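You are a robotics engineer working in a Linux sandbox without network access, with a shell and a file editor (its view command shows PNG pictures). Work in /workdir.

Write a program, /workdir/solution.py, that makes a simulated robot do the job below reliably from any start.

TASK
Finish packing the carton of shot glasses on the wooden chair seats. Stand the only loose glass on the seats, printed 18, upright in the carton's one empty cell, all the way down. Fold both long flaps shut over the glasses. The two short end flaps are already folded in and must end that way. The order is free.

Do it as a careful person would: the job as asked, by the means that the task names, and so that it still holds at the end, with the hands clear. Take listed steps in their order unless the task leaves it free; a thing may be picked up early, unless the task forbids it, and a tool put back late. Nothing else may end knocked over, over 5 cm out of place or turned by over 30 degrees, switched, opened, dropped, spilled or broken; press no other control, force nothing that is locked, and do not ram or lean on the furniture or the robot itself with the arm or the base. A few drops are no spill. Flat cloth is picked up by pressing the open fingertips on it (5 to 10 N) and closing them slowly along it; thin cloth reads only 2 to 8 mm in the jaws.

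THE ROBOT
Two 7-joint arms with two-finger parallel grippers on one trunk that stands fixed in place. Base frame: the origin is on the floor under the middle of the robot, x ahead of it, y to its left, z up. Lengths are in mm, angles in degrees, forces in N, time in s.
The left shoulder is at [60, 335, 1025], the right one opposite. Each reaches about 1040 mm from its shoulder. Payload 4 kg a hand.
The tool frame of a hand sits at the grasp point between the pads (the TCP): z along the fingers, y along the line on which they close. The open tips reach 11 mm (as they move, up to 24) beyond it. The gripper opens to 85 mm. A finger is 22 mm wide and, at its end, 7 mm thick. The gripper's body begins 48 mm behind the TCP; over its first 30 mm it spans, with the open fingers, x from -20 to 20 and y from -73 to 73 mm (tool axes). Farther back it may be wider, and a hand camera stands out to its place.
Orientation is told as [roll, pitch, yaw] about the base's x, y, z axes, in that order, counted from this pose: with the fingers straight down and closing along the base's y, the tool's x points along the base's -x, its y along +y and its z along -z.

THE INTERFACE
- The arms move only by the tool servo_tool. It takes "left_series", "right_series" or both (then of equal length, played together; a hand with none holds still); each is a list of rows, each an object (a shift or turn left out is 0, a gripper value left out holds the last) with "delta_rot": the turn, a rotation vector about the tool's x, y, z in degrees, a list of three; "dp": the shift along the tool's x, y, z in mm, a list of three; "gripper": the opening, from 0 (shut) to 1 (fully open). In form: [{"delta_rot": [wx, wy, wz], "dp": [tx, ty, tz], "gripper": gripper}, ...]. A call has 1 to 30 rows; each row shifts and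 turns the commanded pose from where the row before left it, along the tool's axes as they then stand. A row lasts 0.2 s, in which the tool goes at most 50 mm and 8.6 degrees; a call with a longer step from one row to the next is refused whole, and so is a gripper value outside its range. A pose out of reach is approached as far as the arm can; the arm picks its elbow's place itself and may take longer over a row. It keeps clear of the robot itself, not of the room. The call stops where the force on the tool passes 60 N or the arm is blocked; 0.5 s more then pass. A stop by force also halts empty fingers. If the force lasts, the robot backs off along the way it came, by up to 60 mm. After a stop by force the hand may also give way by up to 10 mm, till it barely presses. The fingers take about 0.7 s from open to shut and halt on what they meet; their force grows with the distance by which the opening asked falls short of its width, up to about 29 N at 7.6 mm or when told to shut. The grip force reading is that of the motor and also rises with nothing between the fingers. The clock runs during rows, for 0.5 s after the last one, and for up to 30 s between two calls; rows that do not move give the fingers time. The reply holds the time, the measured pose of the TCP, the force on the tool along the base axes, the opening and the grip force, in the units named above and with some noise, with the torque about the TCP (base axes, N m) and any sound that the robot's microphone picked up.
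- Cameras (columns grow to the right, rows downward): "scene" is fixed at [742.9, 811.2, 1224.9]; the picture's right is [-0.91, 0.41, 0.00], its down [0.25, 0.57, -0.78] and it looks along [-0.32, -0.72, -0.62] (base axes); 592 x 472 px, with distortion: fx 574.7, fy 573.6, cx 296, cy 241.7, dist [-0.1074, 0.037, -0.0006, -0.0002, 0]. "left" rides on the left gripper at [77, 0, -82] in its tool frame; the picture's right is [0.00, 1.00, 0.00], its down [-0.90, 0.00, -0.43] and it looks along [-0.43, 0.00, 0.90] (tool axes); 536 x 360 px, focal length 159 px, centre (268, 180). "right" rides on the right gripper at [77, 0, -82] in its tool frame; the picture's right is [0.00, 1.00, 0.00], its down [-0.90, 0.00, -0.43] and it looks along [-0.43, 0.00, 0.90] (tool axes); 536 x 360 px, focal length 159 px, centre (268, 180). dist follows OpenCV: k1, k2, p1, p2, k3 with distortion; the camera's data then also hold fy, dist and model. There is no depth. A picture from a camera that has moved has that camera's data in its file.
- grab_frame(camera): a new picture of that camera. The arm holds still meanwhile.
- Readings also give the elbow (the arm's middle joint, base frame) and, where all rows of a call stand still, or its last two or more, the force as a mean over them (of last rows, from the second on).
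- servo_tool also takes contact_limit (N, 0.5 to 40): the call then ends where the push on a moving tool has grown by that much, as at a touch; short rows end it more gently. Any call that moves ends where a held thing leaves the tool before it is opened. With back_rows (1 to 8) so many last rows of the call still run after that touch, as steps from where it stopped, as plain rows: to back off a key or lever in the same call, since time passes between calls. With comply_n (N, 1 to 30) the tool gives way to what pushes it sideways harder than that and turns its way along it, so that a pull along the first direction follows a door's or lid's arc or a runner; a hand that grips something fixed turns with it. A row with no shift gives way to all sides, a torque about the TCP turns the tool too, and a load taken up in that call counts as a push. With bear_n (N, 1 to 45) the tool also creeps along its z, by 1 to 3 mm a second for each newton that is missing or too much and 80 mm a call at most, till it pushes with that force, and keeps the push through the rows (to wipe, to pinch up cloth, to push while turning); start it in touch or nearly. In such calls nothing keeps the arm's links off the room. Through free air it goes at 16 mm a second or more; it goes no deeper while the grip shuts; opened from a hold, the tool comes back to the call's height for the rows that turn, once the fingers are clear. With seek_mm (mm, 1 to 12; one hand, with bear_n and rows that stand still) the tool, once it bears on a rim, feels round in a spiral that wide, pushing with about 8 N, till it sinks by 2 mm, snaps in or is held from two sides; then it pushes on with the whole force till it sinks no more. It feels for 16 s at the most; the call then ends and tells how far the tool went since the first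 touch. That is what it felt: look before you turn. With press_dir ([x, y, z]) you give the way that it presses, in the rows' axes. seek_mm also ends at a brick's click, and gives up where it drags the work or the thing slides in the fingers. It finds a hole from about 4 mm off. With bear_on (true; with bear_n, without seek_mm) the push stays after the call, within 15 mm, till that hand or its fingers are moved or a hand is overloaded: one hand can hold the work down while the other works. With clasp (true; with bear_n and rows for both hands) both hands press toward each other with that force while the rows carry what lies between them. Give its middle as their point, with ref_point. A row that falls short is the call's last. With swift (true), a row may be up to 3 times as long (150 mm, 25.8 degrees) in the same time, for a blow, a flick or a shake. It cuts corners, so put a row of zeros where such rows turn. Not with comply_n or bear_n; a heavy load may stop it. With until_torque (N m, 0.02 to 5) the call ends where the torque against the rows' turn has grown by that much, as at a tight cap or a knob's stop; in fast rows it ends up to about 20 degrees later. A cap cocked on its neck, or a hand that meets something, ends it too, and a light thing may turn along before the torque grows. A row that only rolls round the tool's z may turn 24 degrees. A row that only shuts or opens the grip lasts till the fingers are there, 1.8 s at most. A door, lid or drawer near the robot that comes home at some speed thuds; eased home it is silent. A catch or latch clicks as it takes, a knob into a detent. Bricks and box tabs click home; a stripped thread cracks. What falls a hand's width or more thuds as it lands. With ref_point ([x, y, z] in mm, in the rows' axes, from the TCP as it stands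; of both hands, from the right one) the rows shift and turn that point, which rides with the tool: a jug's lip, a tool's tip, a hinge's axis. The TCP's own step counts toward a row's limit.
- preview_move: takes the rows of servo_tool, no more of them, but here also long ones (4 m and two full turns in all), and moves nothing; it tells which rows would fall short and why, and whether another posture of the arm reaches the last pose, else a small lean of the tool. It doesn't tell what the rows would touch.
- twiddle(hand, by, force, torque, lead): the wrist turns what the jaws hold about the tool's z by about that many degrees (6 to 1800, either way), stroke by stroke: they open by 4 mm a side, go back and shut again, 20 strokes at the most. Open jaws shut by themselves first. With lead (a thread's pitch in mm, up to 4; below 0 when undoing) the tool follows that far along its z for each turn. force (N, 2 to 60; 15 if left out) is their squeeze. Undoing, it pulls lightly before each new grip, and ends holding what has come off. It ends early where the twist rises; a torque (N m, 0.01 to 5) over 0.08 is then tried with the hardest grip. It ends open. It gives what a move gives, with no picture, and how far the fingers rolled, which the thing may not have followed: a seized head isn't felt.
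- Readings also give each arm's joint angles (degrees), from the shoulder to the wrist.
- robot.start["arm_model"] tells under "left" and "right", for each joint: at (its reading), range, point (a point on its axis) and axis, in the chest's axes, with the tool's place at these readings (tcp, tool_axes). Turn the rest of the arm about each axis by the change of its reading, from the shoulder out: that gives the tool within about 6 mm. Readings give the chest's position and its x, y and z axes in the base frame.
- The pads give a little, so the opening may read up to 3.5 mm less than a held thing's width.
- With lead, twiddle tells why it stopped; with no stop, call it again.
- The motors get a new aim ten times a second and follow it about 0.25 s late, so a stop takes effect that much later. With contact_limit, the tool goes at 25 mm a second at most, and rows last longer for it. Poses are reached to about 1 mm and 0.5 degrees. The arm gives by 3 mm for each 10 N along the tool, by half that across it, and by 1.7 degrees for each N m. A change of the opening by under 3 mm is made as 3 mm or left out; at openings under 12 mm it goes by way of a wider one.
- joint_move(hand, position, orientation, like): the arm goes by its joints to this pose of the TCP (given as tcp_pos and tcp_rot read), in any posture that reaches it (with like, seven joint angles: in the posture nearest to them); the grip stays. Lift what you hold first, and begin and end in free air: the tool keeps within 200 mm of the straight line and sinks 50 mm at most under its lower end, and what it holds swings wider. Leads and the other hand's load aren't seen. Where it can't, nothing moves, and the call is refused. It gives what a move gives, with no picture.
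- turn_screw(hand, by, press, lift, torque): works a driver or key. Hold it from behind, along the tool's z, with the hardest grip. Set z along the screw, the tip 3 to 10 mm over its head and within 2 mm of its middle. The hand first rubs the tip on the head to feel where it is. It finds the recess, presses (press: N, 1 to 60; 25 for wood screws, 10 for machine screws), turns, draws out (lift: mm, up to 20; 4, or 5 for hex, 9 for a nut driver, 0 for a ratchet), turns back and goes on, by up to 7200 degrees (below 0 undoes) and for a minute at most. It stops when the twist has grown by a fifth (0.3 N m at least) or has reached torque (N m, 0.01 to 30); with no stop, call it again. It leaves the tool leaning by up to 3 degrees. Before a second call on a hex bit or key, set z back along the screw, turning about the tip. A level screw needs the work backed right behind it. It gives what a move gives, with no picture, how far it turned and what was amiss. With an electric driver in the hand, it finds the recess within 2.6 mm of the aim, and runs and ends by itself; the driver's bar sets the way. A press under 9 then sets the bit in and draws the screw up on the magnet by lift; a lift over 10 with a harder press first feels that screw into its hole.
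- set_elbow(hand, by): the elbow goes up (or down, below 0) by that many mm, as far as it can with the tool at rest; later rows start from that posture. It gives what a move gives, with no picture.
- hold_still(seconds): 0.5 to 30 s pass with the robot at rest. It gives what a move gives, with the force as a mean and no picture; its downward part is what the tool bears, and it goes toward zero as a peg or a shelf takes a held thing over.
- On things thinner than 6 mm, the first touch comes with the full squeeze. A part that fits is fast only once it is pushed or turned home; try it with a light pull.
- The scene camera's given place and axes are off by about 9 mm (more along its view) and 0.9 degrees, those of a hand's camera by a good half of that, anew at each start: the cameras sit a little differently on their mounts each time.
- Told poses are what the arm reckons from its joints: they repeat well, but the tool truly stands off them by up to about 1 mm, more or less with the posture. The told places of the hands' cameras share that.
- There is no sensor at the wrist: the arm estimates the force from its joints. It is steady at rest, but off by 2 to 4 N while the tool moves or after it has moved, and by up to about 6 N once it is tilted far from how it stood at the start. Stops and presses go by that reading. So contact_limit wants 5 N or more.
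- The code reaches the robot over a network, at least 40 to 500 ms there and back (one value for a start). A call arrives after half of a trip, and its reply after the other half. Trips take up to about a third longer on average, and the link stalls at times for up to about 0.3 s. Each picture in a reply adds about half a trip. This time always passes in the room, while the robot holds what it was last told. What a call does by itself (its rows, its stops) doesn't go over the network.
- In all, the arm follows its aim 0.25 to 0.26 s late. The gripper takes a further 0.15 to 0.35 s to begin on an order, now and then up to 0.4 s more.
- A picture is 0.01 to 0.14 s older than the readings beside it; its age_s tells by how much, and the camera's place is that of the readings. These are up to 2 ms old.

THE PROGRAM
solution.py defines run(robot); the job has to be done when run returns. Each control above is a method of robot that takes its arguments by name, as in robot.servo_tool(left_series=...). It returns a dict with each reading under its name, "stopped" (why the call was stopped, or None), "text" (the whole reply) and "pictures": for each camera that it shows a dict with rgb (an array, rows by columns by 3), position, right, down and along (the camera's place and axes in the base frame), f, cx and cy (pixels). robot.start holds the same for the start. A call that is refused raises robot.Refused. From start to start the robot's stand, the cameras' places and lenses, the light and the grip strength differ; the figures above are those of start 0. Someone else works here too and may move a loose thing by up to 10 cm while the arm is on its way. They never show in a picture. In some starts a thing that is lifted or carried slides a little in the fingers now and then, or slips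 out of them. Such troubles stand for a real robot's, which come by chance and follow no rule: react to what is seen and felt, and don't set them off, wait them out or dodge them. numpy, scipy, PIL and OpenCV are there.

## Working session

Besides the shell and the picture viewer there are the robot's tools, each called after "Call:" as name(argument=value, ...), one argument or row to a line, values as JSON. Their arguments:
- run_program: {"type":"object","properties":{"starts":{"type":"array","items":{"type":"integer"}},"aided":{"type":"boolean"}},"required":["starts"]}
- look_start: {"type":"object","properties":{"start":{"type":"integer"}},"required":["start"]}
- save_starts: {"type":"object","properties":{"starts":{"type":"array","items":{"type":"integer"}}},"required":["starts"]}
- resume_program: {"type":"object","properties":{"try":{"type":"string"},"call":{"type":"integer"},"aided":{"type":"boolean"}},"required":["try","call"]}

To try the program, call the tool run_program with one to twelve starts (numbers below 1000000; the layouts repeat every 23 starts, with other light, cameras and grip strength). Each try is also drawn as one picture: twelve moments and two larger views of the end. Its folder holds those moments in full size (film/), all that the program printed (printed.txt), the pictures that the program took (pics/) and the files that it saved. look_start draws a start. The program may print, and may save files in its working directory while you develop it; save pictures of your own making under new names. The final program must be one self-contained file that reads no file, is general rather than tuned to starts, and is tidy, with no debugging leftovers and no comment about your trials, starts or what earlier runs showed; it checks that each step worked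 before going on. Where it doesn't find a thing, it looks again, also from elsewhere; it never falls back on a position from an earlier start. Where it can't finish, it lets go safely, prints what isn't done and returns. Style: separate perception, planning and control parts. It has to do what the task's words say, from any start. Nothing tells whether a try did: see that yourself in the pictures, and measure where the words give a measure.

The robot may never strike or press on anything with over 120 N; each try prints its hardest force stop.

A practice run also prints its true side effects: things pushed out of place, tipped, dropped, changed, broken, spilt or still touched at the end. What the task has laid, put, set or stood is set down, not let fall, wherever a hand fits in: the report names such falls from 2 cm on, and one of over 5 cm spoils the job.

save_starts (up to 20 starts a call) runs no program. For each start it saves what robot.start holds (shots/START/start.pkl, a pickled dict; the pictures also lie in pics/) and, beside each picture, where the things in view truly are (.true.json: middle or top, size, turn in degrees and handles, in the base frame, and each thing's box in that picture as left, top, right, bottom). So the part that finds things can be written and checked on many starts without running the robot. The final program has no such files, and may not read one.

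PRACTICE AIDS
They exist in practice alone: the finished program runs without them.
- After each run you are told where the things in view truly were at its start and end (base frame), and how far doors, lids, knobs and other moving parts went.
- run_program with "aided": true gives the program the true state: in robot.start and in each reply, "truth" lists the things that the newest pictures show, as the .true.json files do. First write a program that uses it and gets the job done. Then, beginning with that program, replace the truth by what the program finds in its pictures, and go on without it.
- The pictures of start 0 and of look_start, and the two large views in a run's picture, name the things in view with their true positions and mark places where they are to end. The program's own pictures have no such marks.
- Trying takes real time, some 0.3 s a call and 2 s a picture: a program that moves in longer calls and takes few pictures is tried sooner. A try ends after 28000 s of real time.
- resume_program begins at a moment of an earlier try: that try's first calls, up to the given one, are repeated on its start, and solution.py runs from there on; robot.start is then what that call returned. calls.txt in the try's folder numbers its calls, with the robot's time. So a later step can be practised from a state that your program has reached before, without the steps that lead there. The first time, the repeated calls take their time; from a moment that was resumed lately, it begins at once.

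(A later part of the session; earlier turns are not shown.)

Call:
run_program(
  starts=[45,46,47,48,49,50,51,52,53,54,55,56],
)

```text
start 45: the program ran to its end; ended at 108 s after 68 calls; force stops 0; side effects: none; picture: runs/036_start45/film.png
truly, at the start (base frame, mm): glass middle [490.0, -200.0, 413.0], turned 180.0 degrees; carton B second row middle cell top [513.0, 120.0, 385.0], turned 180.0 degrees; carton b wide flap middle [540.0, 18.0, 499.0], turned to 112.0 degrees (shut 0.0, open 170.0); carton b narrow flap middle [540.0, 216.0, 483.0], turned to 112.0 degrees (shut 0.0, open 170.0); ring light head middle [652.0, -335.0, 813.0], turned to 0.0 degrees (shut -55.0, open 8.0); carton b near dust flap middle [449.0, 120.0, 450.0], turned to -0.0 degrees (shut 0.0, open 125.0); glass middle [458.0, 175.0, 416.0], turned 120.0 degrees; glass middle [513.0, 175.0, 416.0], turned 37.0 degrees; glass middle [568.0, 175.0, 416.0], turned -109.0 degrees; glass middle [458.0, 120.0, 416.0], turned -144.0 degrees; divider middle [540.0, 120.0, 413.0], turned 180.0 degrees; right wooden chair middle [660.0, -239.0, 495.0], turned 178.0 degrees; carton b far dust flap middle [631.0, 120.0, 450.0], turned to -0.0 degrees (shut 0.0, open 125.0); carton middle [540.0, 120.0, 416.0], turned 180.0 degrees; glass middle [623.0, 175.0, 416.0], turned 33.0 degrees; glass middle [568.0, 120.0, 416.0], turned -118.0 degrees
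truly, at the end (base frame, mm): glass middle [512.0, 121.0, 416.0], turned 146.0 degrees; carton B second row middle cell top [513.0, 120.0, 385.0], turned 180.0 degrees; carton b wide flap middle [540.0, 86.0, 452.0], turned to -0.0 degrees (shut 0.0, open 170.0); carton b narrow flap middle [540.0, 170.0, 452.0], turned to -0.0 degrees (shut 0.0, open 170.0); ring light head middle [652.0, -335.0, 813.0], turned to 0.1 degrees (shut -55.0, open 8.0); glass middle [645.0, 650.0, 781.0], turned -85.0 degrees; carton b near dust flap middle [449.0, 120.0, 450.0], turned to -0.0 degrees (shut 0.0, open 125.0); glass middle [458.0, 65.0, 416.0], turned -18.0 degrees; glass middle [458.0, 175.0, 416.0], turned 120.0 degrees; glass middle [513.0, 65.0, 416.0], turned -173.0 degrees; glass middle [513.0, 175.0, 416.0], turned 37.0 degrees; glass middle [568.0, 65.0, 416.0], turned -115.0 degrees; glass middle [568.0, 175.0, 416.0], turned -109.0 degrees; right wooden chair middle [660.0, -239.0, 495.0], turned 178.0 degrees; smallest bag pack middle [733.0, 325.0, 438.0]; glass middle [458.0, 120.0, 416.0], turned -144.0 degrees
truly, parts that move: carton b wide flap turns from 0 (shut) to 170 (open) degrees: 112 at the start, -0 to 112 on the way, -0 at the end; carton b narrow flap turns from 0 (shut) to 170 (open) degrees: 112 at the start, -0 to 112 on the way, -0 at the end; ring light head turns from -55 (shut) to 8 (open) degrees: 0 at the start, 0 to 0.1 on the way, 0.1 at the end; carton b near dust flap turns from 0 (shut) to 125 (open) degrees: -0 at the start, -0 to -0 on the way, -0 at the end; carton b far dust flap turns from 0 (shut) to 125 (open) degrees: -0 at the start, -0 to -0 on the way, -0 at the end; ring light power button slides from 0 (shut)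 to 2 (open) mm: -0 at the start, -0 to -0 on the way, -0 at the end
The glass slipped out (stopped in row 7 (right hand): the held thing left the tool; the commanded pose is now the measured one).
Done: the glass stands in its cell and both long flaps are shut.

start 46: the program ran to its end; ended at 100 s after 55 calls; force stops 0; side effects: none; picture: runs/036_start46/film.png
truly, at the start (base frame, mm): glass middle [490.0, -250.0, 413.0], turned 180.0 degrees; carton B second row middle cell top [513.0, 70.0, 385.0], turned 180.0 degrees; carton b wide flap middle [540.0, -32.0, 499.0], turned to 112.0 degrees (shut 0.0, open 170.0); carton b narrow flap middle [540.0, 166.0, 483.0], turned to 112.0 degrees (shut 0.0, open 170.0); ring light head middle [652.0, -385.0, 813.0], turned to 0.0 degrees (shut -55.0, open 8.0); carton b near dust flap middle [449.0, 70.0, 450.0], turned to -0.0 degrees (shut 0.0, open 125.0); glass middle [513.0, 125.0, 416.0], turned 37.0 degrees; glass middle [458.0, 125.0, 416.0], turned 120.0 degrees; glass middle [568.0, 125.0, 416.0], turned -109.0 degrees; carton b far dust flap middle [631.0, 70.0, 450.0], turned to -0.0 degrees (shut 0.0, open 125.0); right wooden chair middle [660.0, -289.0, 495.0], turned 178.0 degrees; divider middle [540.0, 70.0, 413.0], turned 180.0 degrees; glass middle [458.0, 70.0, 416.0], turned -144.0 degrees; glass middle [623.0, 125.0, 416.0], turned 33.0 degrees; ring light middle [678.0, -359.0, 556.0], turned 180.0 degrees; glass middle [568.0, 70.0, 416.0], turned -118.0 degrees
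truly, at the end (base frame, mm): glass middle [511.0, 71.0, 416.0], turned 130.0 degrees; carton B second row middle cell top [513.0, 70.0, 385.0], turned 180.0 degrees; carton b wide flap middle [540.0, 36.0, 452.0], turned to -0.0 degrees (shut 0.0, open 170.0); carton b narrow flap middle [540.0, 120.0, 452.0], turned to -0.0 degrees (shut 0.0, open 170.0); ring light head middle [652.0, -385.0, 813.0], turned to 0.0 degrees (shut -55.0, open 8.0); carton b near dust flap middle [449.0, 70.0, 450.0], turned to -0.0 degrees (shut 0.0, open 125.0); glass middle [458.0, 125.0, 416.0], turned 120.0 degrees; glass middle [458.0, 15.0, 416.0], turned -18.0 degrees; glass middle [513.0, 15.0, 416.0], turned -173.0 degrees; glass middle [513.0, 125.0, 416.0], turned 37.0 degrees; glass middle [568.0, 15.0, 416.0], turned -115.0 degrees; glass middle [568.0, 125.0, 416.0], turned -109.0 degrees; right wooden chair middle [660.0, -289.0, 495.0], turned 178.0 degrees; glass middle [458.0, 70.0, 416.0], turned -144.0 degrees; smallest bag pack middle [733.0, 275.0, 438.0]; glass middle [623.0, 15.0, 416.0], turned -33.0 degrees
truly, parts that move: carton b wide flap turns from 0 (shut) to 170 (open) degrees: 112 at the start, -0 to 112 on the way, -0 at the end; carton b narrow flap turns from 0 (shut) to 170 (open) degrees: 112 at the start, -0 to 112 on the way, -0 at the end; ring light head turns from -55 (shut) to 8 (open) degrees: 0 at the start, 0 to 0 on the way, 0 at the end; carton b near dust flap turns from 0 (shut) to 125 (open) degrees: -0 at the start, -0 to -0 on the way, -0 at the end; carton b far dust flap turns from 0 (shut) to 125 (open) degrees: -0 at the start, -0 to -0 on the way, -0 at the end; ring light power button slides from 0 (shut) to 2 (open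) mm: -0 at the start, -0 to -0 on the way, -0 at the end
Done: the glass stands in its cell and both long flaps are shut.

start 47: the program ran to its end; ended at 97 s after 55 calls; force stops 0; side effects: none; picture: runs/036_start47/film.png
truly, at the start (base frame, mm): glass middle [440.0, -200.0, 413.0], turned 180.0 degrees; carton B second row middle cell top [463.0, 120.0, 385.0], turned 180.0 degrees; carton b wide flap middle [490.0, 18.0, 499.0], turned to 112.0 degrees (shut 0.0, open 170.0); carton b narrow flap middle [490.0, 216.0, 483.0], turned to 112.0 degrees (shut 0.0, open 170.0); right wooden chair middle [610.0, -239.0, 495.0], turned 178.0 degrees; glass middle [665.0, 650.0, 781.0], turned -73.0 degrees; glass middle [518.0, 65.0, 416.0], turned -115.0 degrees; glass middle [573.0, 65.0, 416.0], turned -33.0 degrees; carton b far dust flap middle [581.0, 120.0, 450.0], turned to -0.0 degrees (shut 0.0, open 125.0); glass middle [463.0, 65.0, 416.0], turned -173.0 degrees; ring light middle [628.0, -309.0, 556.0], turned 180.0 degrees; smallest bag pack middle [683.0, 325.0, 438.0]; glass middle [735.0, 645.0, 781.0], turned -87.0 degrees; glass middle [408.0, 65.0, 416.0], turned -18.0 degrees; carton b near dust flap middle [399.0, 120.0, 450.0], turned to -0.0 degrees (shut 0.0, open 125.0); short bag pack middle [670.0, 320.0, 422.0], turned -94.0 degrees
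truly, at the end (base frame, mm): glass middle [462.0, 121.0, 416.0], turned 130.0 degrees; carton b wide flap middle [490.0, 86.0, 452.0], turned to -0.0 degrees (shut 0.0, open 170.0); carton b narrow flap middle [490.0, 170.0, 452.0], turned to -0.0 degrees (shut 0.0, open 170.0); ring light head middle [602.0, -335.0, 813.0], turned to 0.0 degrees (shut -55.0, open 8.0); carton b near dust flap middle [399.0, 120.0, 450.0], turned to -0.0 degrees (shut 0.0, open 125.0); glass middle [408.0, 175.0, 416.0], turned 120.0 degrees; glass middle [408.0, 65.0, 416.0], turned -18.0 degrees; glass middle [665.0, 650.0, 781.0], turned -73.0 degrees; glass middle [463.0, 175.0, 416.0], turned 37.0 degrees; glass middle [463.0, 65.0, 416.0], turned -173.0 degrees; glass middle [518.0, 175.0, 416.0], turned -109.0 degrees; glass middle [518.0, 65.0, 416.0], turned -115.0 degrees; right wooden chair middle [610.0, -239.0, 495.0], turned 178.0 degrees; glass middle [408.0, 120.0, 416.0], turned -144.0 degrees; smallest bag pack middle [683.0, 325.0, 438.0]; ring light middle [628.0, -309.0, 556.0], turned 180.0 degrees
truly, parts that move: carton b wide flap turns from 0 (shut) to 170 (open) degrees: 112 at the start, -0 to 112 on the way, -0 at the end; carton b narrow flap turns from 0 (shut) to 170 (open) degrees: 112 at the start, -0 to 112 on the way, -0 at the end; carton b far dust flap turns from 0 (shut) to 125 (open) degrees: -0 at the start, -0 to -0 on the way, -0 at the end; carton b near dust flap turns from 0 (shut) to 125 (open) degrees: -0 at the start, -0 to -0 on the way, -0 at the end; ring light power button slides from 0 (shut) to 2 (open) mm: -0 at the start, -0 to -0 on the way, -0 at the end; ring light head turns from -55 (shut) to 8 (open) degrees: 0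 at the start, 0 to 0 on the way, 0 at the end
Done: the glass stands in its cell and both long flaps are shut.

start 48: the program ran to its end; ended at 108 s after 56 calls; force stops 0; side effects: none; picture: runs/036_start48/film.png
truly, at the start (base frame, mm): glass middle [490.0, -200.0, 413.0], turned 180.0 degrees; carton B second row middle cell top [513.0, 120.0, 385.0], turned 180.0 degrees; carton b wide flap middle [540.0, 18.0, 499.0], turned to 112.0 degrees (shut 0.0, open 170.0); carton b narrow flap middle [540.0, 216.0, 483.0], turned to 112.0 degrees (shut 0.0, open 170.0); ring light head middle [652.0, -335.0, 813.0], turned to 0.0 degrees (shut -55.0, open 8.0); smallest bag pack middle [733.0, 325.0, 438.0]; short bag pack middle [720.0, 320.0, 422.0], turned -94.0 degrees; medium bag pack middle [710.0, 317.0, 406.0], turned -88.0 degrees; long bag pack middle [706.0, 315.0, 390.0], turned -92.0 degrees; ring light middle [678.0, -309.0, 556.0], turned 180.0 degrees; right wooden chair middle [660.0, -239.0, 495.0], turned 178.0 degrees; left wooden chair middle [678.0, 184.0, 495.0], turned 178.0 degrees; glass middle [623.0, 175.0, 416.0], turned 33.0 degrees; glass middle [568.0, 175.0, 416.0], turned -109.0 degrees; glass middle [513.0, 175.0, 416.0], turned 37.0 degrees; carton b far dust flap middle [631.0, 120.0, 450.0], turned to -0.0 degrees (shut 0.0, open 125.0)
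truly, at the end (base frame, mm): carton B second row middle cell top [513.0, 120.0, 385.0], turned 180.0 degrees; carton b wide flap middle [540.0, 86.0, 452.0], turned to -0.0 degrees (shut 0.0, open 170.0); carton b narrow flap middle [540.0, 170.0, 452.0], turned to -0.0 degrees (shut 0.0, open 170.0); ring light head middle [652.0, -335.0, 813.0], turned to 0.0 degrees (shut -55.0, open 8.0); carton b near dust flap middle [449.0, 120.0, 450.0], turned to -0.0 degrees (shut 0.0, open 125.0); glass middle [458.0, 175.0, 416.0], turned 120.0 degrees; glass middle [458.0, 65.0, 416.0], turned -18.0 degrees; glass middle [513.0, 175.0, 416.0], turned 37.0 degrees; glass middle [513.0, 65.0, 416.0], turned -173.0 degrees; glass middle [568.0, 65.0, 416.0], turned -115.0 degrees; glass middle [568.0, 175.0, 416.0], turned -109.0 degrees; right wooden chair middle [660.0, -239.0, 495.0], turned 178.0 degrees; glass middle [458.0, 120.0, 416.0], turned -144.0 degrees; smallest bag pack middle [733.0, 325.0, 438.0]; ring light middle [678.0, -309.0, 556.0], turned 180.0 degrees; glass middle [623.0, 65.0, 416.0], turned -33.0 degrees
truly, parts that move: carton b wide flap turns from 0 (shut) to 170 (open) degrees: 112 at the start, -0 to 112 on the way, -0 at the end; carton b narrow flap turns from 0 (shut) to 170 (open) degrees: 112 at the start, -0 to 112 on the way, -0 at the end; ring light head turns from -55 (shut) to 8 (open) degrees: 0 at the start, 0 to 0 on the way, 0 at the end; carton b far dust flap turns from 0 (shut) to 125 (open) degrees: -0 at the start, -0 to -0 on the way, -0 at the end; carton b near dust flap turns from 0 (shut) to 125 (open) degrees: -0 at the start, -0 to -0 on the way, -0 at the end
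Done: the glass stands in its cell and both long flaps are shut.

start 49: the program ran to its end; ended at 102 s after 56 calls; force stops 0; side effects: none; picture: runs/036_start49/film.png
truly, at the start (base frame, mm): glass middle [490.0, -250.0, 413.0], turned 180.0 degrees; carton B second row middle cell top [513.0, 70.0, 385.0], turned 180.0 degrees; carton b wide flap middle [540.0, -32.0, 499.0], turned to 112.0 degrees (shut 0.0, open 170.0); carton b narrow flap middle [540.0, 166.0, 483.0], turned to 112.0 degrees (shut 0.0, open 170.0); right wooden chair middle [660.0, -289.0, 495.0], turned 178.0 degrees; ring light middle [678.0, -359.0, 556.0], turned 180.0 degrees; carton b near dust flap middle [449.0, 70.0, 450.0], turned to -0.0 degrees (shut 0.0, open 125.0); glass middle [458.0, 125.0, 416.0], turned 120.0 degrees; glass middle [513.0, 125.0, 416.0], turned 37.0 degrees; glass middle [568.0, 125.0, 416.0], turned -109.0 degrees; ring light power button middle [634.0, -372.0, 406.0], slid to -0.0 (shut 0.0, open 2.0); carton b far dust flap middle [631.0, 70.0, 450.0], turned to -0.0 degrees (shut 0.0, open 125.0); glass middle [458.0, 70.0, 416.0], turned -144.0 degrees; divider middle [540.0, 70.0, 413.0], turned 180.0 degrees; glass middle [623.0, 125.0, 416.0], turned 33.0 degrees; glass middle [568.0, 70.0, 416.0], turned -118.0 degrees
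truly, at the end (base frame, mm): glass middle [514.0, 72.0, 416.0], turned 135.0 degrees; carton B second row middle cell top [513.0, 70.0, 385.0], turned 180.0 degrees; carton b wide flap middle [540.0, 36.0, 452.0], turned to -0.0 degrees (shut 0.0, open 170.0); carton b narrow flap middle [540.0, 120.0, 452.0], turned to -0.0 degrees (shut 0.0, open 170.0); ring light head middle [652.0, -385.0, 813.0], turned to 0.0 degrees (shut -55.0, open 8.0); carton b near dust flap middle [449.0, 70.0, 450.0], turned to -0.0 degrees (shut 0.0, open 125.0); glass middle [458.0, 15.0, 416.0], turned -18.0 degrees; glass middle [458.0, 125.0, 416.0], turned 120.0 degrees; glass middle [513.0, 15.0, 416.0], turned -173.0 degrees; glass middle [513.0, 125.0, 416.0], turned 37.0 degrees; glass middle [568.0, 15.0, 416.0], turned -115.0 degrees; glass middle [568.0, 125.0, 416.0], turned -109.0 degrees; right wooden chair middle [660.0, -289.0, 495.0], turned 178.0 degrees; smallest bag pack middle [733.0, 275.0, 438.0]; glass middle [458.0, 70.0, 416.0], turned -144.0 degrees; ring light middle [678.0, -359.0, 556.0], turned 180.0 degrees
truly, parts that move: carton b wide flap turns from 0 (shut) to 170 (open) degrees: 112 at the start, -0 to 112 on the way, -0 at the end; carton b narrow flap turns from 0 (shut) to 170 (open) degrees: 112 at the start, -0 to 112 on the way, -0 at the end; carton b near dust flap turns from 0 (shut) to 125 (open) degrees: -0 at the start, -0 to -0 on the way, -0 at the end; ring light power button slides from 0 (shut) to 2 (open) mm: -0 at the start, -0 to -0 on the way, -0 at the end; carton b far dust flap turns from 0 (shut) to 125 (open) degrees: -0 at the start, -0 to -0 on the way, -0 at the end; ring light head turns from -55 (shut) to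 8 (open) degrees: 0 at the start, 0 to 0 on the way, 0 at the end
Done: the glass stands in its cell and both long flaps are shut.

start 50: the program ran to its end; ended at 101 s after 56 calls; force stops 0; side effects: none; picture: runs/036_start50/film.png
truly, at the start (base frame, mm): glass middle [440.0, -200.0, 413.0], turned 180.0 degrees; carton B second row middle cell top [463.0, 120.0, 385.0], turned 180.0 degrees; carton b wide flap middle [490.0, 18.0, 499.0], turned to 112.0 degrees (shut 0.0, open 170.0); carton b narrow flap middle [490.0, 216.0, 483.0], turned to 112.0 degrees (shut 0.0, open 170.0); ring light head middle [602.0, -335.0, 813.0], turned to 0.0 degrees (shut -55.0, open 8.0); carton b near dust flap middle [399.0, 120.0, 450.0], turned to -0.0 degrees (shut 0.0, open 125.0); carton b far dust flap middle [581.0, 120.0, 450.0], turned to -0.0 degrees (shut 0.0, open 125.0); glass middle [463.0, 175.0, 416.0], turned 37.0 degrees; glass middle [518.0, 175.0, 416.0], turned -109.0 degrees; glass middle [408.0, 175.0, 416.0], turned 120.0 degrees; right wooden chair middle [610.0, -239.0, 495.0], turned 178.0 degrees; glass middle [573.0, 175.0, 416.0], turned 33.0 degrees; divider middle [490.0, 120.0, 413.0], turned 180.0 degrees; left wooden chair middle [628.0, 184.0, 495.0], turned 178.0 degrees; glass middle [518.0, 120.0, 416.0], turned -118.0 degrees; glass middle [408.0, 120.0, 416.0], turned -144.0 degrees
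truly, at the end (base frame, mm): glass middle [462.0, 120.0, 416.0], turned 135.0 degrees; carton B second row middle cell top [463.0, 120.0, 385.0], turned 180.0 degrees; carton b wide flap middle [490.0, 86.0, 452.0], turned to -0.0 degrees (shut 0.0, open 170.0); carton b narrow flap middle [490.0, 170.0, 452.0], turned to -0.0 degrees (shut 0.0, open 170.0); ring light head middle [602.0, -335.0, 813.0], turned to 0.0 degrees (shut -55.0, open 8.0); carton b near dust flap middle [399.0, 120.0, 450.0], turned to -0.0 degrees (shut 0.0, open 125.0); glass middle [408.0, 65.0, 416.0], turned -18.0 degrees; glass middle [408.0, 175.0, 416.0], turned 120.0 degrees; glass middle [463.0, 65.0, 416.0], turned -173.0 degrees; glass middle [463.0, 175.0, 416.0], turned 37.0 degrees; glass middle [518.0, 65.0, 416.0], turned -115.0 degrees; glass middle [518.0, 175.0, 416.0], turned -109.0 degrees; right wooden chair middle [610.0, -239.0, 495.0], turned 178.0 degrees; glass middle [408.0, 120.0, 416.0], turned -144.0 degrees; smallest bag pack middle [683.0, 325.0, 438.0]; glass middle [573.0, 65.0, 416.0], turned -33.0 degrees
truly, parts that move: carton b wide flap turns from 0 (shut) to 170 (open) degrees: 112 at the start, -0 to 112 on the way, -0 at the end; carton b narrow flap turns from 0 (shut) to 170 (open) degrees: 112 at the start, -0 to 112 on the way, -0 at the end; ring light head turns from -55 (shut) to 8 (open) degrees: 0 at the start, 0 to 0 on the way, 0 at the end; carton b near dust flap turns from 0 (shut) to 125 (open) degrees: -0 at the start, -0 to -0 on the way, -0 at the end; carton b far dust flap turns from 0 (shut) to 125 (open) degrees: -0 at the start, -0 to -0 on the way, -0 at the end; ring light power button slides from 0 (shut) to 2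 (open) mm: -0 at the start, -0 to -0 on the way, -0 at the end
Done: the glass stands in its cell and both long flaps are shut.

start 51: the program ran to its end; ended at 100 s after 55 calls; force stops 0; side effects: none; picture: runs/036_start51/film.png
truly, at the start (base frame, mm): glass middle [490.0, -200.0, 413.0], turned -180.0 degrees; carton B second row middle cell top [512.0, 120.0, 385.0], turned 180.0 degrees; carton b wide flap middle [540.0, 18.0, 499.0], turned to 112.0 degrees (shut 0.0, open 170.0); carton b narrow flap middle [540.0, 216.0, 483.0], turned to 112.0 degrees (shut 0.0, open 170.0); ring light head middle [652.0, -335.0, 813.0], turned to 0.0 degrees (shut -55.0, open 8.0); right wooden chair middle [660.0, -239.0, 495.0], turned 178.0 degrees; smallest bag pack middle [733.0, 325.0, 438.0]; glass middle [568.0, 175.0, 416.0], turned -109.0 degrees; glass middle [513.0, 175.0, 416.0], turned 37.0 degrees; ring light middle [678.0, -308.0, 556.0], turned 180.0 degrees; short bag pack middle [720.0, 320.0, 422.0], turned -94.0 degrees; carton b far dust flap middle [631.0, 120.0, 450.0], turned to -0.0 degrees (shut 0.0, open 125.0); glass middle [623.0, 175.0, 416.0], turned 33.0 degrees; medium bag pack middle [710.0, 317.0, 406.0], turned -88.0 degrees; glass middle [458.0, 175.0, 416.0], turned 120.0 degrees; carton b near dust flap middle [449.0, 120.0, 450.0], turned to -0.0 degrees (shut 0.0, open 125.0)
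truly, at the end (base frame, mm): glass middle [512.0, 121.0, 416.0], turned 135.0 degrees; carton b wide flap middle [540.0, 87.0, 452.0], turned to -0.0 degrees (shut 0.0, open 170.0); carton b narrow flap middle [540.0, 171.0, 452.0], turned to -0.0 degrees (shut 0.0, open 170.0); ring light head middle [652.0, -335.0, 813.0], turned to 0.0 degrees (shut -55.0, open 8.0); carton b near dust flap middle [449.0, 120.0, 450.0], turned to -0.0 degrees (shut 0.0, open 125.0); glass middle [458.0, 65.0, 416.0], turned -18.0 degrees; glass middle [458.0, 175.0, 416.0], turned 120.0 degrees; glass middle [513.0, 65.0, 416.0], turned -173.0 degrees; glass middle [513.0, 175.0, 416.0], turned 37.0 degrees; glass middle [568.0, 65.0, 416.0], turned -115.0 degrees; glass middle [568.0, 175.0, 416.0], turned -109.0 degrees; right wooden chair middle [660.0, -239.0, 495.0], turned 178.0 degrees; smallest bag pack middle [733.0, 325.0, 438.0]; glass middle [458.0, 120.0, 416.0], turned -144.0 degrees; short bag pack middle [720.0, 320.0, 422.0], turned -94.0 degrees; glass middle [623.0, 65.0, 416.0], turned -33.0 degrees
truly, parts that move: carton b wide flap turns from 0 (shut) to 170 (open) degrees: 112 at the start, -0 to 112 on the way, -0 at the end; carton b narrow flap turns from 0 (shut) to 170 (open) degrees: 112 at the start, -0 to 112 on the way, -0 at the end; ring light head turns from -55 (shut) to 8 (open) degrees: 0 at the start, 0 to 0 on the way, 0 at the end; carton b far dust flap turns from 0 (shut) to 125 (open) degrees: -0 at the start, -0 to -0 on the way, -0 at the end; carton b near dust flap turns from 0 (shut) to 125 (open) degrees: -0 at the start, -0 to -0 on the way, -0 at the end; ring light power button slides from 0 (shut) to 2 (open) mm: -0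 at the start, -0 to -0 on the way, -0 at the end
Done: the glass stands in its cell and both long flaps are shut.

start 52: the program ran to its end; ended at 94 s after 55 calls; force stops 0; side effects: none; picture: runs/036_start52/film.png
truly, at the start (base frame, mm): glass middle [490.0, -250.0, 413.0], turned 180.0 degrees; carton B second row middle cell top [513.0, 70.0, 385.0], turned 180.0 degrees; carton b wide flap middle [540.0, -32.0, 499.0], turned to 112.0 degrees (shut 0.0, open 170.0); carton b narrow flap middle [540.0, 166.0, 483.0], turned to 112.0 degrees (shut 0.0, open 170.0); carton b near dust flap middle [449.0, 70.0, 450.0], turned to -0.0 degrees (shut 0.0, open 125.0); glass middle [513.0, 125.0, 416.0], turned 37.0 degrees; glass middle [513.0, 15.0, 416.0], turned -173.0 degrees; glass middle [458.0, 125.0, 416.0], turned 120.0 degrees; glass middle [568.0, 15.0, 416.0], turned -115.0 degrees; glass middle [458.0, 15.0, 416.0], turned -18.0 degrees; glass middle [568.0, 125.0, 416.0], turned -109.0 degrees; right wooden chair middle [660.0, -289.0, 495.0], turned 178.0 degrees; carton b far dust flap middle [631.0, 70.0, 450.0], turned to -0.0 degrees (shut 0.0, open 125.0); glass middle [623.0, 15.0, 416.0], turned -33.0 degrees; divider middle [540.0, 70.0, 413.0], turned 180.0 degrees; glass middle [458.0, 70.0, 416.0], turned -144.0 degrees
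truly, at the end (base frame, mm): glass middle [513.0, 70.0, 416.0], turned 135.0 degrees; carton B second row middle cell top [513.0, 70.0, 385.0], turned 180.0 degrees; carton b wide flap middle [540.0, 36.0, 452.0], turned to -0.0 degrees (shut 0.0, open 170.0); carton b narrow flap middle [540.0, 120.0, 452.0], turned to -0.0 degrees (shut 0.0, open 170.0); ring light head middle [652.0, -385.0, 813.0], turned to 0.0 degrees (shut -55.0, open 8.0); carton b near dust flap middle [449.0, 70.0, 450.0], turned to -0.0 degrees (shut 0.0, open 125.0); glass middle [458.0, 15.0, 416.0], turned -18.0 degrees; glass middle [458.0, 125.0, 416.0], turned 120.0 degrees; glass middle [513.0, 15.0, 416.0], turned -173.0 degrees; glass middle [513.0, 125.0, 416.0], turned 37.0 degrees; glass middle [568.0, 15.0, 416.0], turned -115.0 degrees; glass middle [568.0, 125.0, 416.0], turned -109.0 degrees; right wooden chair middle [660.0, -289.0, 495.0], turned 178.0 degrees; glass middle [458.0, 70.0, 416.0], turned -144.0 degrees; smallest bag pack middle [733.0, 275.0, 438.0]; glass middle [623.0, 15.0, 416.0], turned -33.0 degrees
truly, parts that move: carton b wide flap turns from 0 (shut) to 170 (open) degrees: 112 at the start, -0 to 112 on the way, -0 at the end; carton b narrow flap turns from 0 (shut) to 170 (open) degrees: 112 at the start, -0 to 112 on the way, -0 at the end; carton b near dust flap turns from 0 (shut) to 125 (open) degrees: -0 at the start, -0 to -0 on the way, -0 at the end; carton b far dust flap turns from 0 (shut) to 125 (open) degrees: -0 at the start, -0 to -0 on the way, -0 at the end; ring light power button slides from 0 (shut) to 2 (open) mm: -0 at the start, -0 to -0 on the way, -0 at the end; ring light head turns from -55 (shut) to 8 (open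) degrees: 0 at the start, 0 to 0 on the way, 0 at the end
Done: the glass stands in its cell and both long flaps are shut.

start 53: the program ran to its end; ended at 93 s after 55 calls; force stops 0; side effects: none; picture: runs/036_start53/film.png
truly, at the start (base frame, mm): glass middle [440.0, -200.0, 413.0], turned 180.0 degrees; carton B second row middle cell top [463.0, 120.0, 385.0], turned 180.0 degrees; carton b wide flap middle [490.0, 18.0, 499.0], turned to 112.0 degrees (shut 0.0, open 170.0); carton b narrow flap middle [490.0, 216.0, 483.0], turned to 112.0 degrees (shut 0.0, open 170.0); ring light head middle [602.0, -335.0, 813.0], turned to 0.0 degrees (shut -55.0, open 8.0); carton b near dust flap middle [399.0, 120.0, 450.0], turned to -0.0 degrees (shut 0.0, open 125.0); glass middle [463.0, 175.0, 416.0], turned 37.0 degrees; glass middle [408.0, 175.0, 416.0], turned 120.0 degrees; glass middle [518.0, 175.0, 416.0], turned -109.0 degrees; carton b far dust flap middle [581.0, 120.0, 450.0], turned to -0.0 degrees (shut 0.0, open 125.0); glass middle [573.0, 175.0, 416.0], turned 33.0 degrees; divider middle [490.0, 120.0, 413.0], turned 180.0 degrees; glass middle [408.0, 120.0, 416.0], turned -144.0 degrees; smallest bag pack middle [683.0, 325.0, 438.0]; glass middle [518.0, 120.0, 416.0], turned -118.0 degrees; carton middle [490.0, 120.0, 416.0], turned 180.0 degrees
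truly, at the end (base frame, mm): glass middle [462.0, 121.0, 416.0], turned 127.0 degrees; carton B second row middle cell top [463.0, 120.0, 385.0], turned 180.0 degrees; carton b wide flap middle [490.0, 86.0, 452.0], turned to -0.0 degrees (shut 0.0, open 170.0); carton b narrow flap middle [490.0, 170.0, 452.0], turned to -0.0 degrees (shut 0.0, open 170.0); ring light head middle [602.0, -335.0, 813.0], turned to 0.0 degrees (shut -55.0, open 8.0); carton b near dust flap middle [399.0, 120.0, 450.0], turned to -0.0 degrees (shut 0.0, open 125.0); glass middle [408.0, 175.0, 416.0], turned 120.0 degrees; glass middle [408.0, 65.0, 416.0], turned -18.0 degrees; glass middle [463.0, 175.0, 416.0], turned 37.0 degrees; glass middle [463.0, 65.0, 416.0], turned -173.0 degrees; glass middle [518.0, 65.0, 416.0], turned -115.0 degrees; glass middle [518.0, 175.0, 416.0], turned -109.0 degrees; right wooden chair middle [610.0, -239.0, 495.0], turned 178.0 degrees; glass middle [408.0, 120.0, 416.0], turned -144.0 degrees; smallest bag pack middle [683.0, 325.0, 438.0]; ring light middle [628.0, -309.0, 556.0], turned 180.0 degrees
truly, parts that move: carton b wide flap turns from 0 (shut) to 170 (open) degrees: 112 at the start, -0 to 112 on the way, -0 at the end; carton b narrow flap turns from 0 (shut) to 170 (open) degrees: 112 at the start, -0 to 112 on the way, -0 at the end; ring light head turns from -55 (shut) to 8 (open) degrees: 0 at the start, 0 to 0 on the way, 0 at the end; carton b near dust flap turns from 0 (shut) to 125 (open) degrees: -0 at the start, -0 to -0 on the way, -0 at the end; carton b far dust flap turns from 0 (shut) to 125 (open) degrees: -0 at the start, -0 to -0 on the way, -0 at the end; ring light power button slides from 0 (shut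) to 2 (open) mm: -0 at the start, -0 to -0 on the way, -0 at the end
Done: the glass stands in its cell and both long flaps are shut.

start 54: the program ran to its end; ended at 105 s after 55 calls; force stops 0; side effects: none; picture: runs/036_start54/film.png
truly, at the start (base frame, mm): glass middle [490.0, -200.0, 413.0], turned 180.0 degrees; carton B second row middle cell top [513.0, 120.0, 385.0], turned 180.0 degrees; carton b wide flap middle [540.0, 18.0, 499.0], turned to 112.0 degrees (shut 0.0, open 170.0); carton b narrow flap middle [540.0, 216.0, 483.0], turned to 112.0 degrees (shut 0.0, open 170.0); ring light head middle [652.0, -335.0, 813.0], turned to 0.0 degrees (shut -55.0, open 8.0); right wooden chair middle [660.0, -239.0, 495.0], turned 178.0 degrees; ring light middle [678.0, -309.0, 556.0], turned 180.0 degrees; ring light power button middle [634.0, -322.0, 406.0], slid to -0.0 (shut 0.0, open 2.0); carton b near dust flap middle [449.0, 120.0, 450.0], turned to -0.0 degrees (shut 0.0, open 125.0); glass middle [458.0, 175.0, 416.0], turned 120.0 degrees; glass middle [513.0, 175.0, 416.0], turned 37.0 degrees; glass middle [568.0, 175.0, 416.0], turned -109.0 degrees; glass middle [458.0, 120.0, 416.0], turned -144.0 degrees; divider middle [540.0, 120.0, 413.0], turned 180.0 degrees; carton middle [540.0, 120.0, 416.0], turned 180.0 degrees; glass middle [623.0, 175.0, 416.0], turned 33.0 degrees
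truly, at the end (base frame, mm): glass middle [513.0, 122.0, 416.0], turned 135.0 degrees; carton b wide flap middle [540.0, 86.0, 452.0], turned to -0.0 degrees (shut 0.0, open 170.0); carton b narrow flap middle [540.0, 170.0, 452.0], turned to -0.0 degrees (shut 0.0, open 170.0); ring light head middle [652.0, -335.0, 813.0], turned to 0.0 degrees (shut -55.0, open 8.0); carton b near dust flap middle [449.0, 120.0, 450.0], turned to -0.0 degrees (shut 0.0, open 125.0); glass middle [458.0, 175.0, 416.0], turned 120.0 degrees; glass middle [458.0, 65.0, 416.0], turned -18.0 degrees; glass middle [513.0, 175.0, 416.0], turned 37.0 degrees; glass middle [513.0, 65.0, 416.0], turned -173.0 degrees; glass middle [568.0, 175.0, 416.0], turned -109.0 degrees; glass middle [568.0, 65.0, 416.0], turned -115.0 degrees; right wooden chair middle [660.0, -239.0, 495.0], turned 178.0 degrees; smallest bag pack middle [733.0, 325.0, 438.0]; glass middle [458.0, 120.0, 416.0], turned -144.0 degrees; ring light middle [678.0, -309.0, 556.0], turned 180.0 degrees; glass middle [623.0, 175.0, 416.0], turned 33.0 degrees
truly, parts that move: carton b wide flap turns from 0 (shut) to 170 (open) degrees: 112 at the start, -0 to 112 on the way, -0 at the end; carton b narrow flap turns from 0 (shut) to 170 (open) degrees: 112 at the start, -0 to 112 on the way, -0 at the end; ring light head turns from -55 (shut) to 8 (open) degrees: 0 at the start, 0 to 0 on the way, 0 at the end; ring light power button slides from 0 (shut) to 2 (open) mm: -0 at the start, -0 to -0 on the way, -0 at the end; carton b near dust flap turns from 0 (shut) to 125 (open) degrees: -0 at the start, -0 to -0 on the way, -0 at the end; carton b far dust flap turns from 0 (shut) to 125 (open) degrees: -0 at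 the start, -0 to -0 on the way, -0 at the end
Done: the glass stands in its cell and both long flaps are shut.

start 55: the program ran to its end; ended at 109 s after 55 calls; force stops 0; side effects: none; picture: runs/036_start55/film.png
truly, at the start (base frame, mm): glass middle [490.0, -250.0, 413.0], turned 180.0 degrees; carton B second row middle cell top [513.0, 70.0, 385.0], turned 180.0 degrees; carton b wide flap middle [540.0, -32.0, 499.0], turned to 112.0 degrees (shut 0.0, open 170.0); carton b narrow flap middle [540.0, 166.0, 483.0], turned to 112.0 degrees (shut 0.0, open 170.0); ring light head middle [652.0, -385.0, 813.0], turned to 0.0 degrees (shut -55.0, open 8.0); carton b near dust flap middle [449.0, 70.0, 450.0], turned to -0.0 degrees (shut 0.0, open 125.0); glass middle [513.0, 125.0, 416.0], turned 37.0 degrees; glass middle [458.0, 125.0, 416.0], turned 120.0 degrees; glass middle [568.0, 125.0, 416.0], turned -109.0 degrees; carton b far dust flap middle [631.0, 70.0, 450.0], turned to -0.0 degrees (shut 0.0, open 125.0); divider middle [540.0, 70.0, 413.0], turned 180.0 degrees; glass middle [458.0, 70.0, 416.0], turned -144.0 degrees; glass middle [623.0, 125.0, 416.0], turned 33.0 degrees; right wooden chair middle [660.0, -289.0, 495.0], turned 178.0 degrees; ring light middle [678.0, -359.0, 556.0], turned 180.0 degrees; glass middle [568.0, 70.0, 416.0], turned -118.0 degrees
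truly, at the end (base frame, mm): glass middle [512.0, 71.0, 416.0], turned 135.0 degrees; carton B second row middle cell top [513.0, 70.0, 385.0], turned 180.0 degrees; carton b wide flap middle [540.0, 36.0, 452.0], turned to -0.0 degrees (shut 0.0, open 170.0); carton b narrow flap middle [540.0, 120.0, 452.0], turned to -0.0 degrees (shut 0.0, open 170.0); ring light head middle [652.0, -385.0, 813.0], turned to 0.0 degrees (shut -55.0, open 8.0); carton b near dust flap middle [449.0, 70.0, 450.0], turned to -0.0 degrees (shut 0.0, open 125.0); glass middle [458.0, 125.0, 416.0], turned 120.0 degrees; glass middle [458.0, 15.0, 416.0], turned -18.0 degrees; glass middle [513.0, 125.0, 416.0], turned 37.0 degrees; glass middle [513.0, 15.0, 416.0], turned -173.0 degrees; glass middle [568.0, 125.0, 416.0], turned -109.0 degrees; glass middle [568.0, 15.0, 416.0], turned -115.0 degrees; right wooden chair middle [660.0, -289.0, 495.0], turned 178.0 degrees; smallest bag pack middle [733.0, 275.0, 438.0]; glass middle [458.0, 70.0, 416.0], turned -144.0 degrees; ring light middle [678.0, -359.0, 556.0], turned 180.0 degrees
truly, parts that move: carton b wide flap turns from 0 (shut) to 170 (open) degrees: 112 at the start, -0 to 112 on the way, -0 at the end; carton b narrow flap turns from 0 (shut) to 170 (open) degrees: 112 at the start, -0 to 112 on the way, -0 at the end; ring light head turns from -55 (shut) to 8 (open) degrees: 0 at the start, 0 to 0 on the way, 0 at the end; carton b near dust flap turns from 0 (shut) to 125 (open) degrees: -0 at the start, -0 to -0 on the way, -0 at the end; carton b far dust flap turns from 0 (shut) to 125 (open) degrees: -0 at the start, -0 to -0 on the way, -0 at the end; ring light power button slides from 0 (shut) to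 2 (open) mm: -0 at the start, -0 to -0 on the way, -0 at the end
Done: the glass stands in its cell and both long flaps are shut.

start 56: the program ran to its end; ended at 101 s after 55 calls; force stops 0; side effects: none; picture: runs/036_start56/film.png
truly, at the start (base frame, mm): glass middle [440.0, -200.0, 413.0], turned 180.0 degrees; carton B second row middle cell top [463.0, 120.0, 385.0], turned 180.0 degrees; carton b wide flap middle [490.0, 18.0, 499.0], turned to 112.0 degrees (shut 0.0, open 170.0); carton b narrow flap middle [490.0, 216.0, 483.0], turned to 112.0 degrees (shut 0.0, open 170.0); ring light head middle [602.0, -335.0, 813.0], turned to 0.0 degrees (shut -55.0, open 8.0); carton b far dust flap middle [581.0, 120.0, 450.0], turned to -0.0 degrees (shut 0.0, open 125.0); glass middle [518.0, 65.0, 416.0], turned -115.0 degrees; right wooden chair middle [610.0, -239.0, 495.0], turned 178.0 degrees; glass middle [573.0, 65.0, 416.0], turned -33.0 degrees; glass middle [463.0, 65.0, 416.0], turned -173.0 degrees; carton b near dust flap middle [399.0, 120.0, 450.0], turned to -0.0 degrees (shut 0.0, open 125.0); glass middle [463.0, 175.0, 416.0], turned 37.0 degrees; glass middle [408.0, 65.0, 416.0], turned -18.0 degrees; glass middle [518.0, 175.0, 416.0], turned -109.0 degrees; divider middle [490.0, 120.0, 413.0], turned 180.0 degrees; glass middle [518.0, 120.0, 416.0], turned -118.0 degrees
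truly, at the end (base frame, mm): glass middle [462.0, 122.0, 416.0], turned 127.0 degrees; carton B second row middle cell top [463.0, 120.0, 385.0], turned 180.0 degrees; carton b wide flap middle [490.0, 86.0, 452.0], turned to -0.0 degrees (shut 0.0, open 170.0); carton b narrow flap middle [490.0, 170.0, 452.0], turned to -0.0 degrees (shut 0.0, open 170.0); ring light head middle [602.0, -335.0, 813.0], turned to 0.0 degrees (shut -55.0, open 8.0); carton b near dust flap middle [399.0, 120.0, 450.0], turned to -0.0 degrees (shut 0.0, open 125.0); glass middle [408.0, 175.0, 416.0], turned 120.0 degrees; glass middle [408.0, 65.0, 416.0], turned -18.0 degrees; glass middle [463.0, 175.0, 416.0], turned 37.0 degrees; glass middle [463.0, 65.0, 416.0], turned -173.0 degrees; glass middle [518.0, 175.0, 416.0], turned -109.0 degrees; glass middle [518.0, 65.0, 416.0], turned -115.0 degrees; right wooden chair middle [610.0, -239.0, 495.0], turned 178.0 degrees; smallest bag pack middle [683.0, 325.0, 438.0]; glass middle [408.0, 120.0, 416.0], turned -144.0 degrees; glass middle [573.0, 175.0, 416.0], turned 33.0 degrees
truly, parts that move: carton b wide flap turns from 0 (shut) to 170 (open) degrees: 112 at the start, -0 to 112 on the way, -0 at the end; carton b narrow flap turns from 0 (shut) to 170 (open) degrees: 112 at the start, -0 to 112 on the way, -0 at the end; ring light head turns from -55 (shut) to 8 (open) degrees: 0 at the start, 0 to 0 on the way, 0 at the end; carton b far dust flap turns from 0 (shut) to 125 (open) degrees: -0 at the start, -0 to -0 on the way, -0 at the end; carton b near dust flap turns from 0 (shut) to 125 (open) degrees: -0 at the start, -0 to -0 on the way, -0 at the end; ring light power button slides from 0 (shut) to 2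 (open) mm: -0 at the start, -0 to -0 on the way, -0 at the end
Done: the glass stands in its cell and both long flaps are shut.
```

```bash
cd /workdir && ls runs/036_start48 runs/036_start48/pics runs/036_start48/film | head -80; sed -n 1,80p runs/036_start48/calls.txt | cut -c1-150 | sed -n 20,45p; echo; sed -n 20,36p runs/036_start45/calls.txt | cut -c1-170
```

```text
runs/036_start48:
calls.txt
film
film.png
pics
printed.txt
solution.py

runs/036_start48/film:
00_0s.png
01_13s.png
02_19s.png
03_34s.png
04_39s.png
05_53s.png
06_60s.png
07_73s.png
08_79s.png
09_91s.png
10_97s.png
11_108s.png

runs/036_start48/pics:
000_left.json
000_left.png
000_right.json
000_right.png
000_scene.json
000_scene.png
004_right.json
004_right.png
007_right.json
007_right.png
009_right.json
009_right.png
012_right.json
012_right.png
014_right.json
014_right.png
016_right.json
016_right.png
019_right.json
019_right.png
023_right.json
023_right.png
025_right.json
025_right.png
031_right.json
031_right.png
033_right.json
033_right.png
047_right.json
047_right.png
049_right.json
049_right.png
067_right.json
067_right.png
070_right.json
070_right.png
20 36.8 s grab_frame
21 39.0 s servo_tool
22 42.9 s servo_tool
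23 45.4 s servo_tool
24 45.5 s grab_frame
25 47.8 s servo_tool
26 47.9 s grab_frame
27 49.0 s servo_tool
28 53.5 s servo_tool
29 55.1 s servo_tool
30 56.8 s servo_tool
31 58.4 s servo_tool
32 59.7 s servo_tool
33 60.5 s servo_tool
34 63.9 s servo_tool
35 65.7 s servo_tool
36 67.0 s servo_tool
37 67.1 s grab_frame
38 69.7 s servo_tool
39 69.8 s grab_frame
40 72.5 s servo_tool
41 78.7 s servo_tool
42 81.0 s servo_tool
43 82.6 s servo_tool
44 85.2 s servo_tool
45 87.2 s servo_tool

20 30.4 s servo_tool
21 30.5 s grab_frame
22 33.1 s servo_tool
23 33.1 s grab_frame
24 35.0 s servo_tool
25 37.0 s servo_tool
26 38.3 s servo_tool
27 39.1 s servo_tool
28 41.2 s hold_still
29 41.3 s grab_frame
30 42.7 s servo_tool
31 42.8 s grab_frame
32 45.4 s servo_tool
33 45.5 s grab_frame
34 47.1 s servo_tool
35 49.9 s servo_tool
36 52.4 s servo_tool
```

View /workdir/runs/036_start48/film.png

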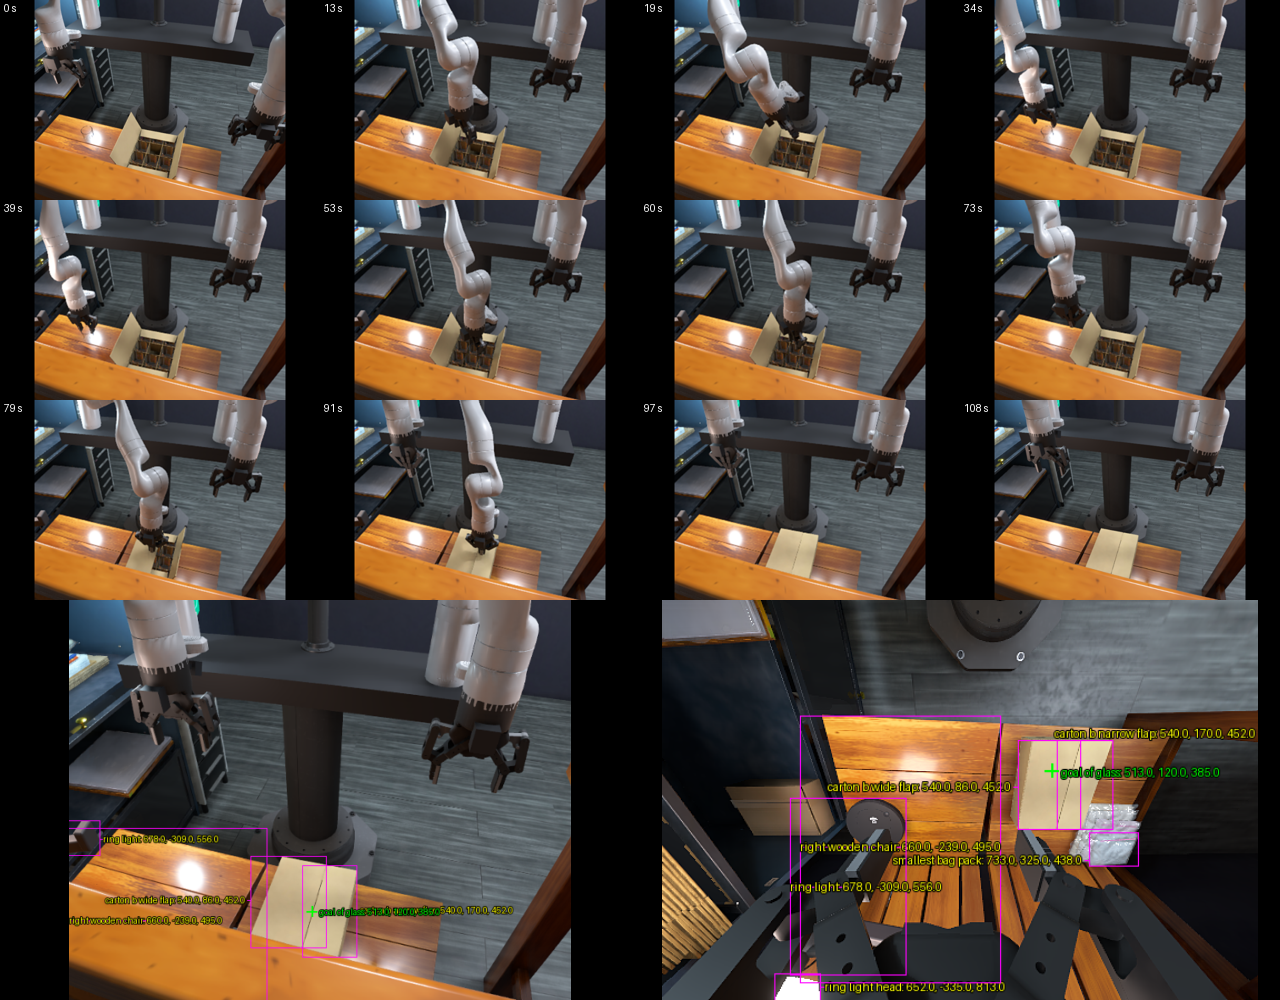

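View /workdir/runs/036_start45/film.png

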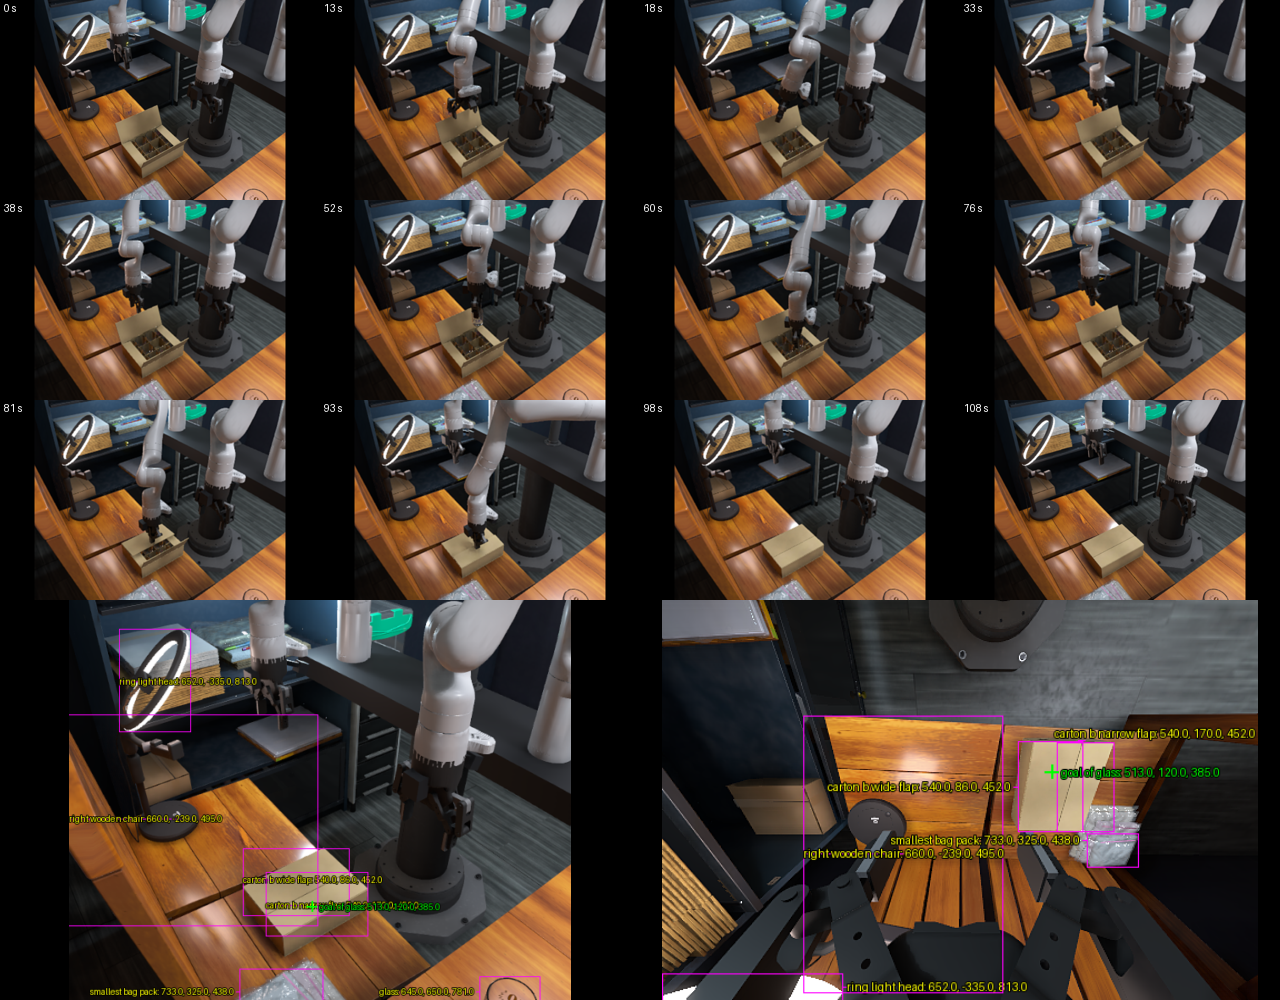

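```bash
cd /workdir && python3 - <<'EOF'
import cv2,numpy as np
def crop(p): 
    im=cv2.imread(p); return cv2.resize(im[70:230,180:360],None,fx=3.5,fy=3.5,interpolation=cv2.INTER_CUBIC)
r='runs/036_start48/pics/'
cv2.imwrite('v/c48.png',np.hstack([crop(r+'004_right.png'),crop(r+'049_right.png')]))
EOF
```

```text
(no output)
```

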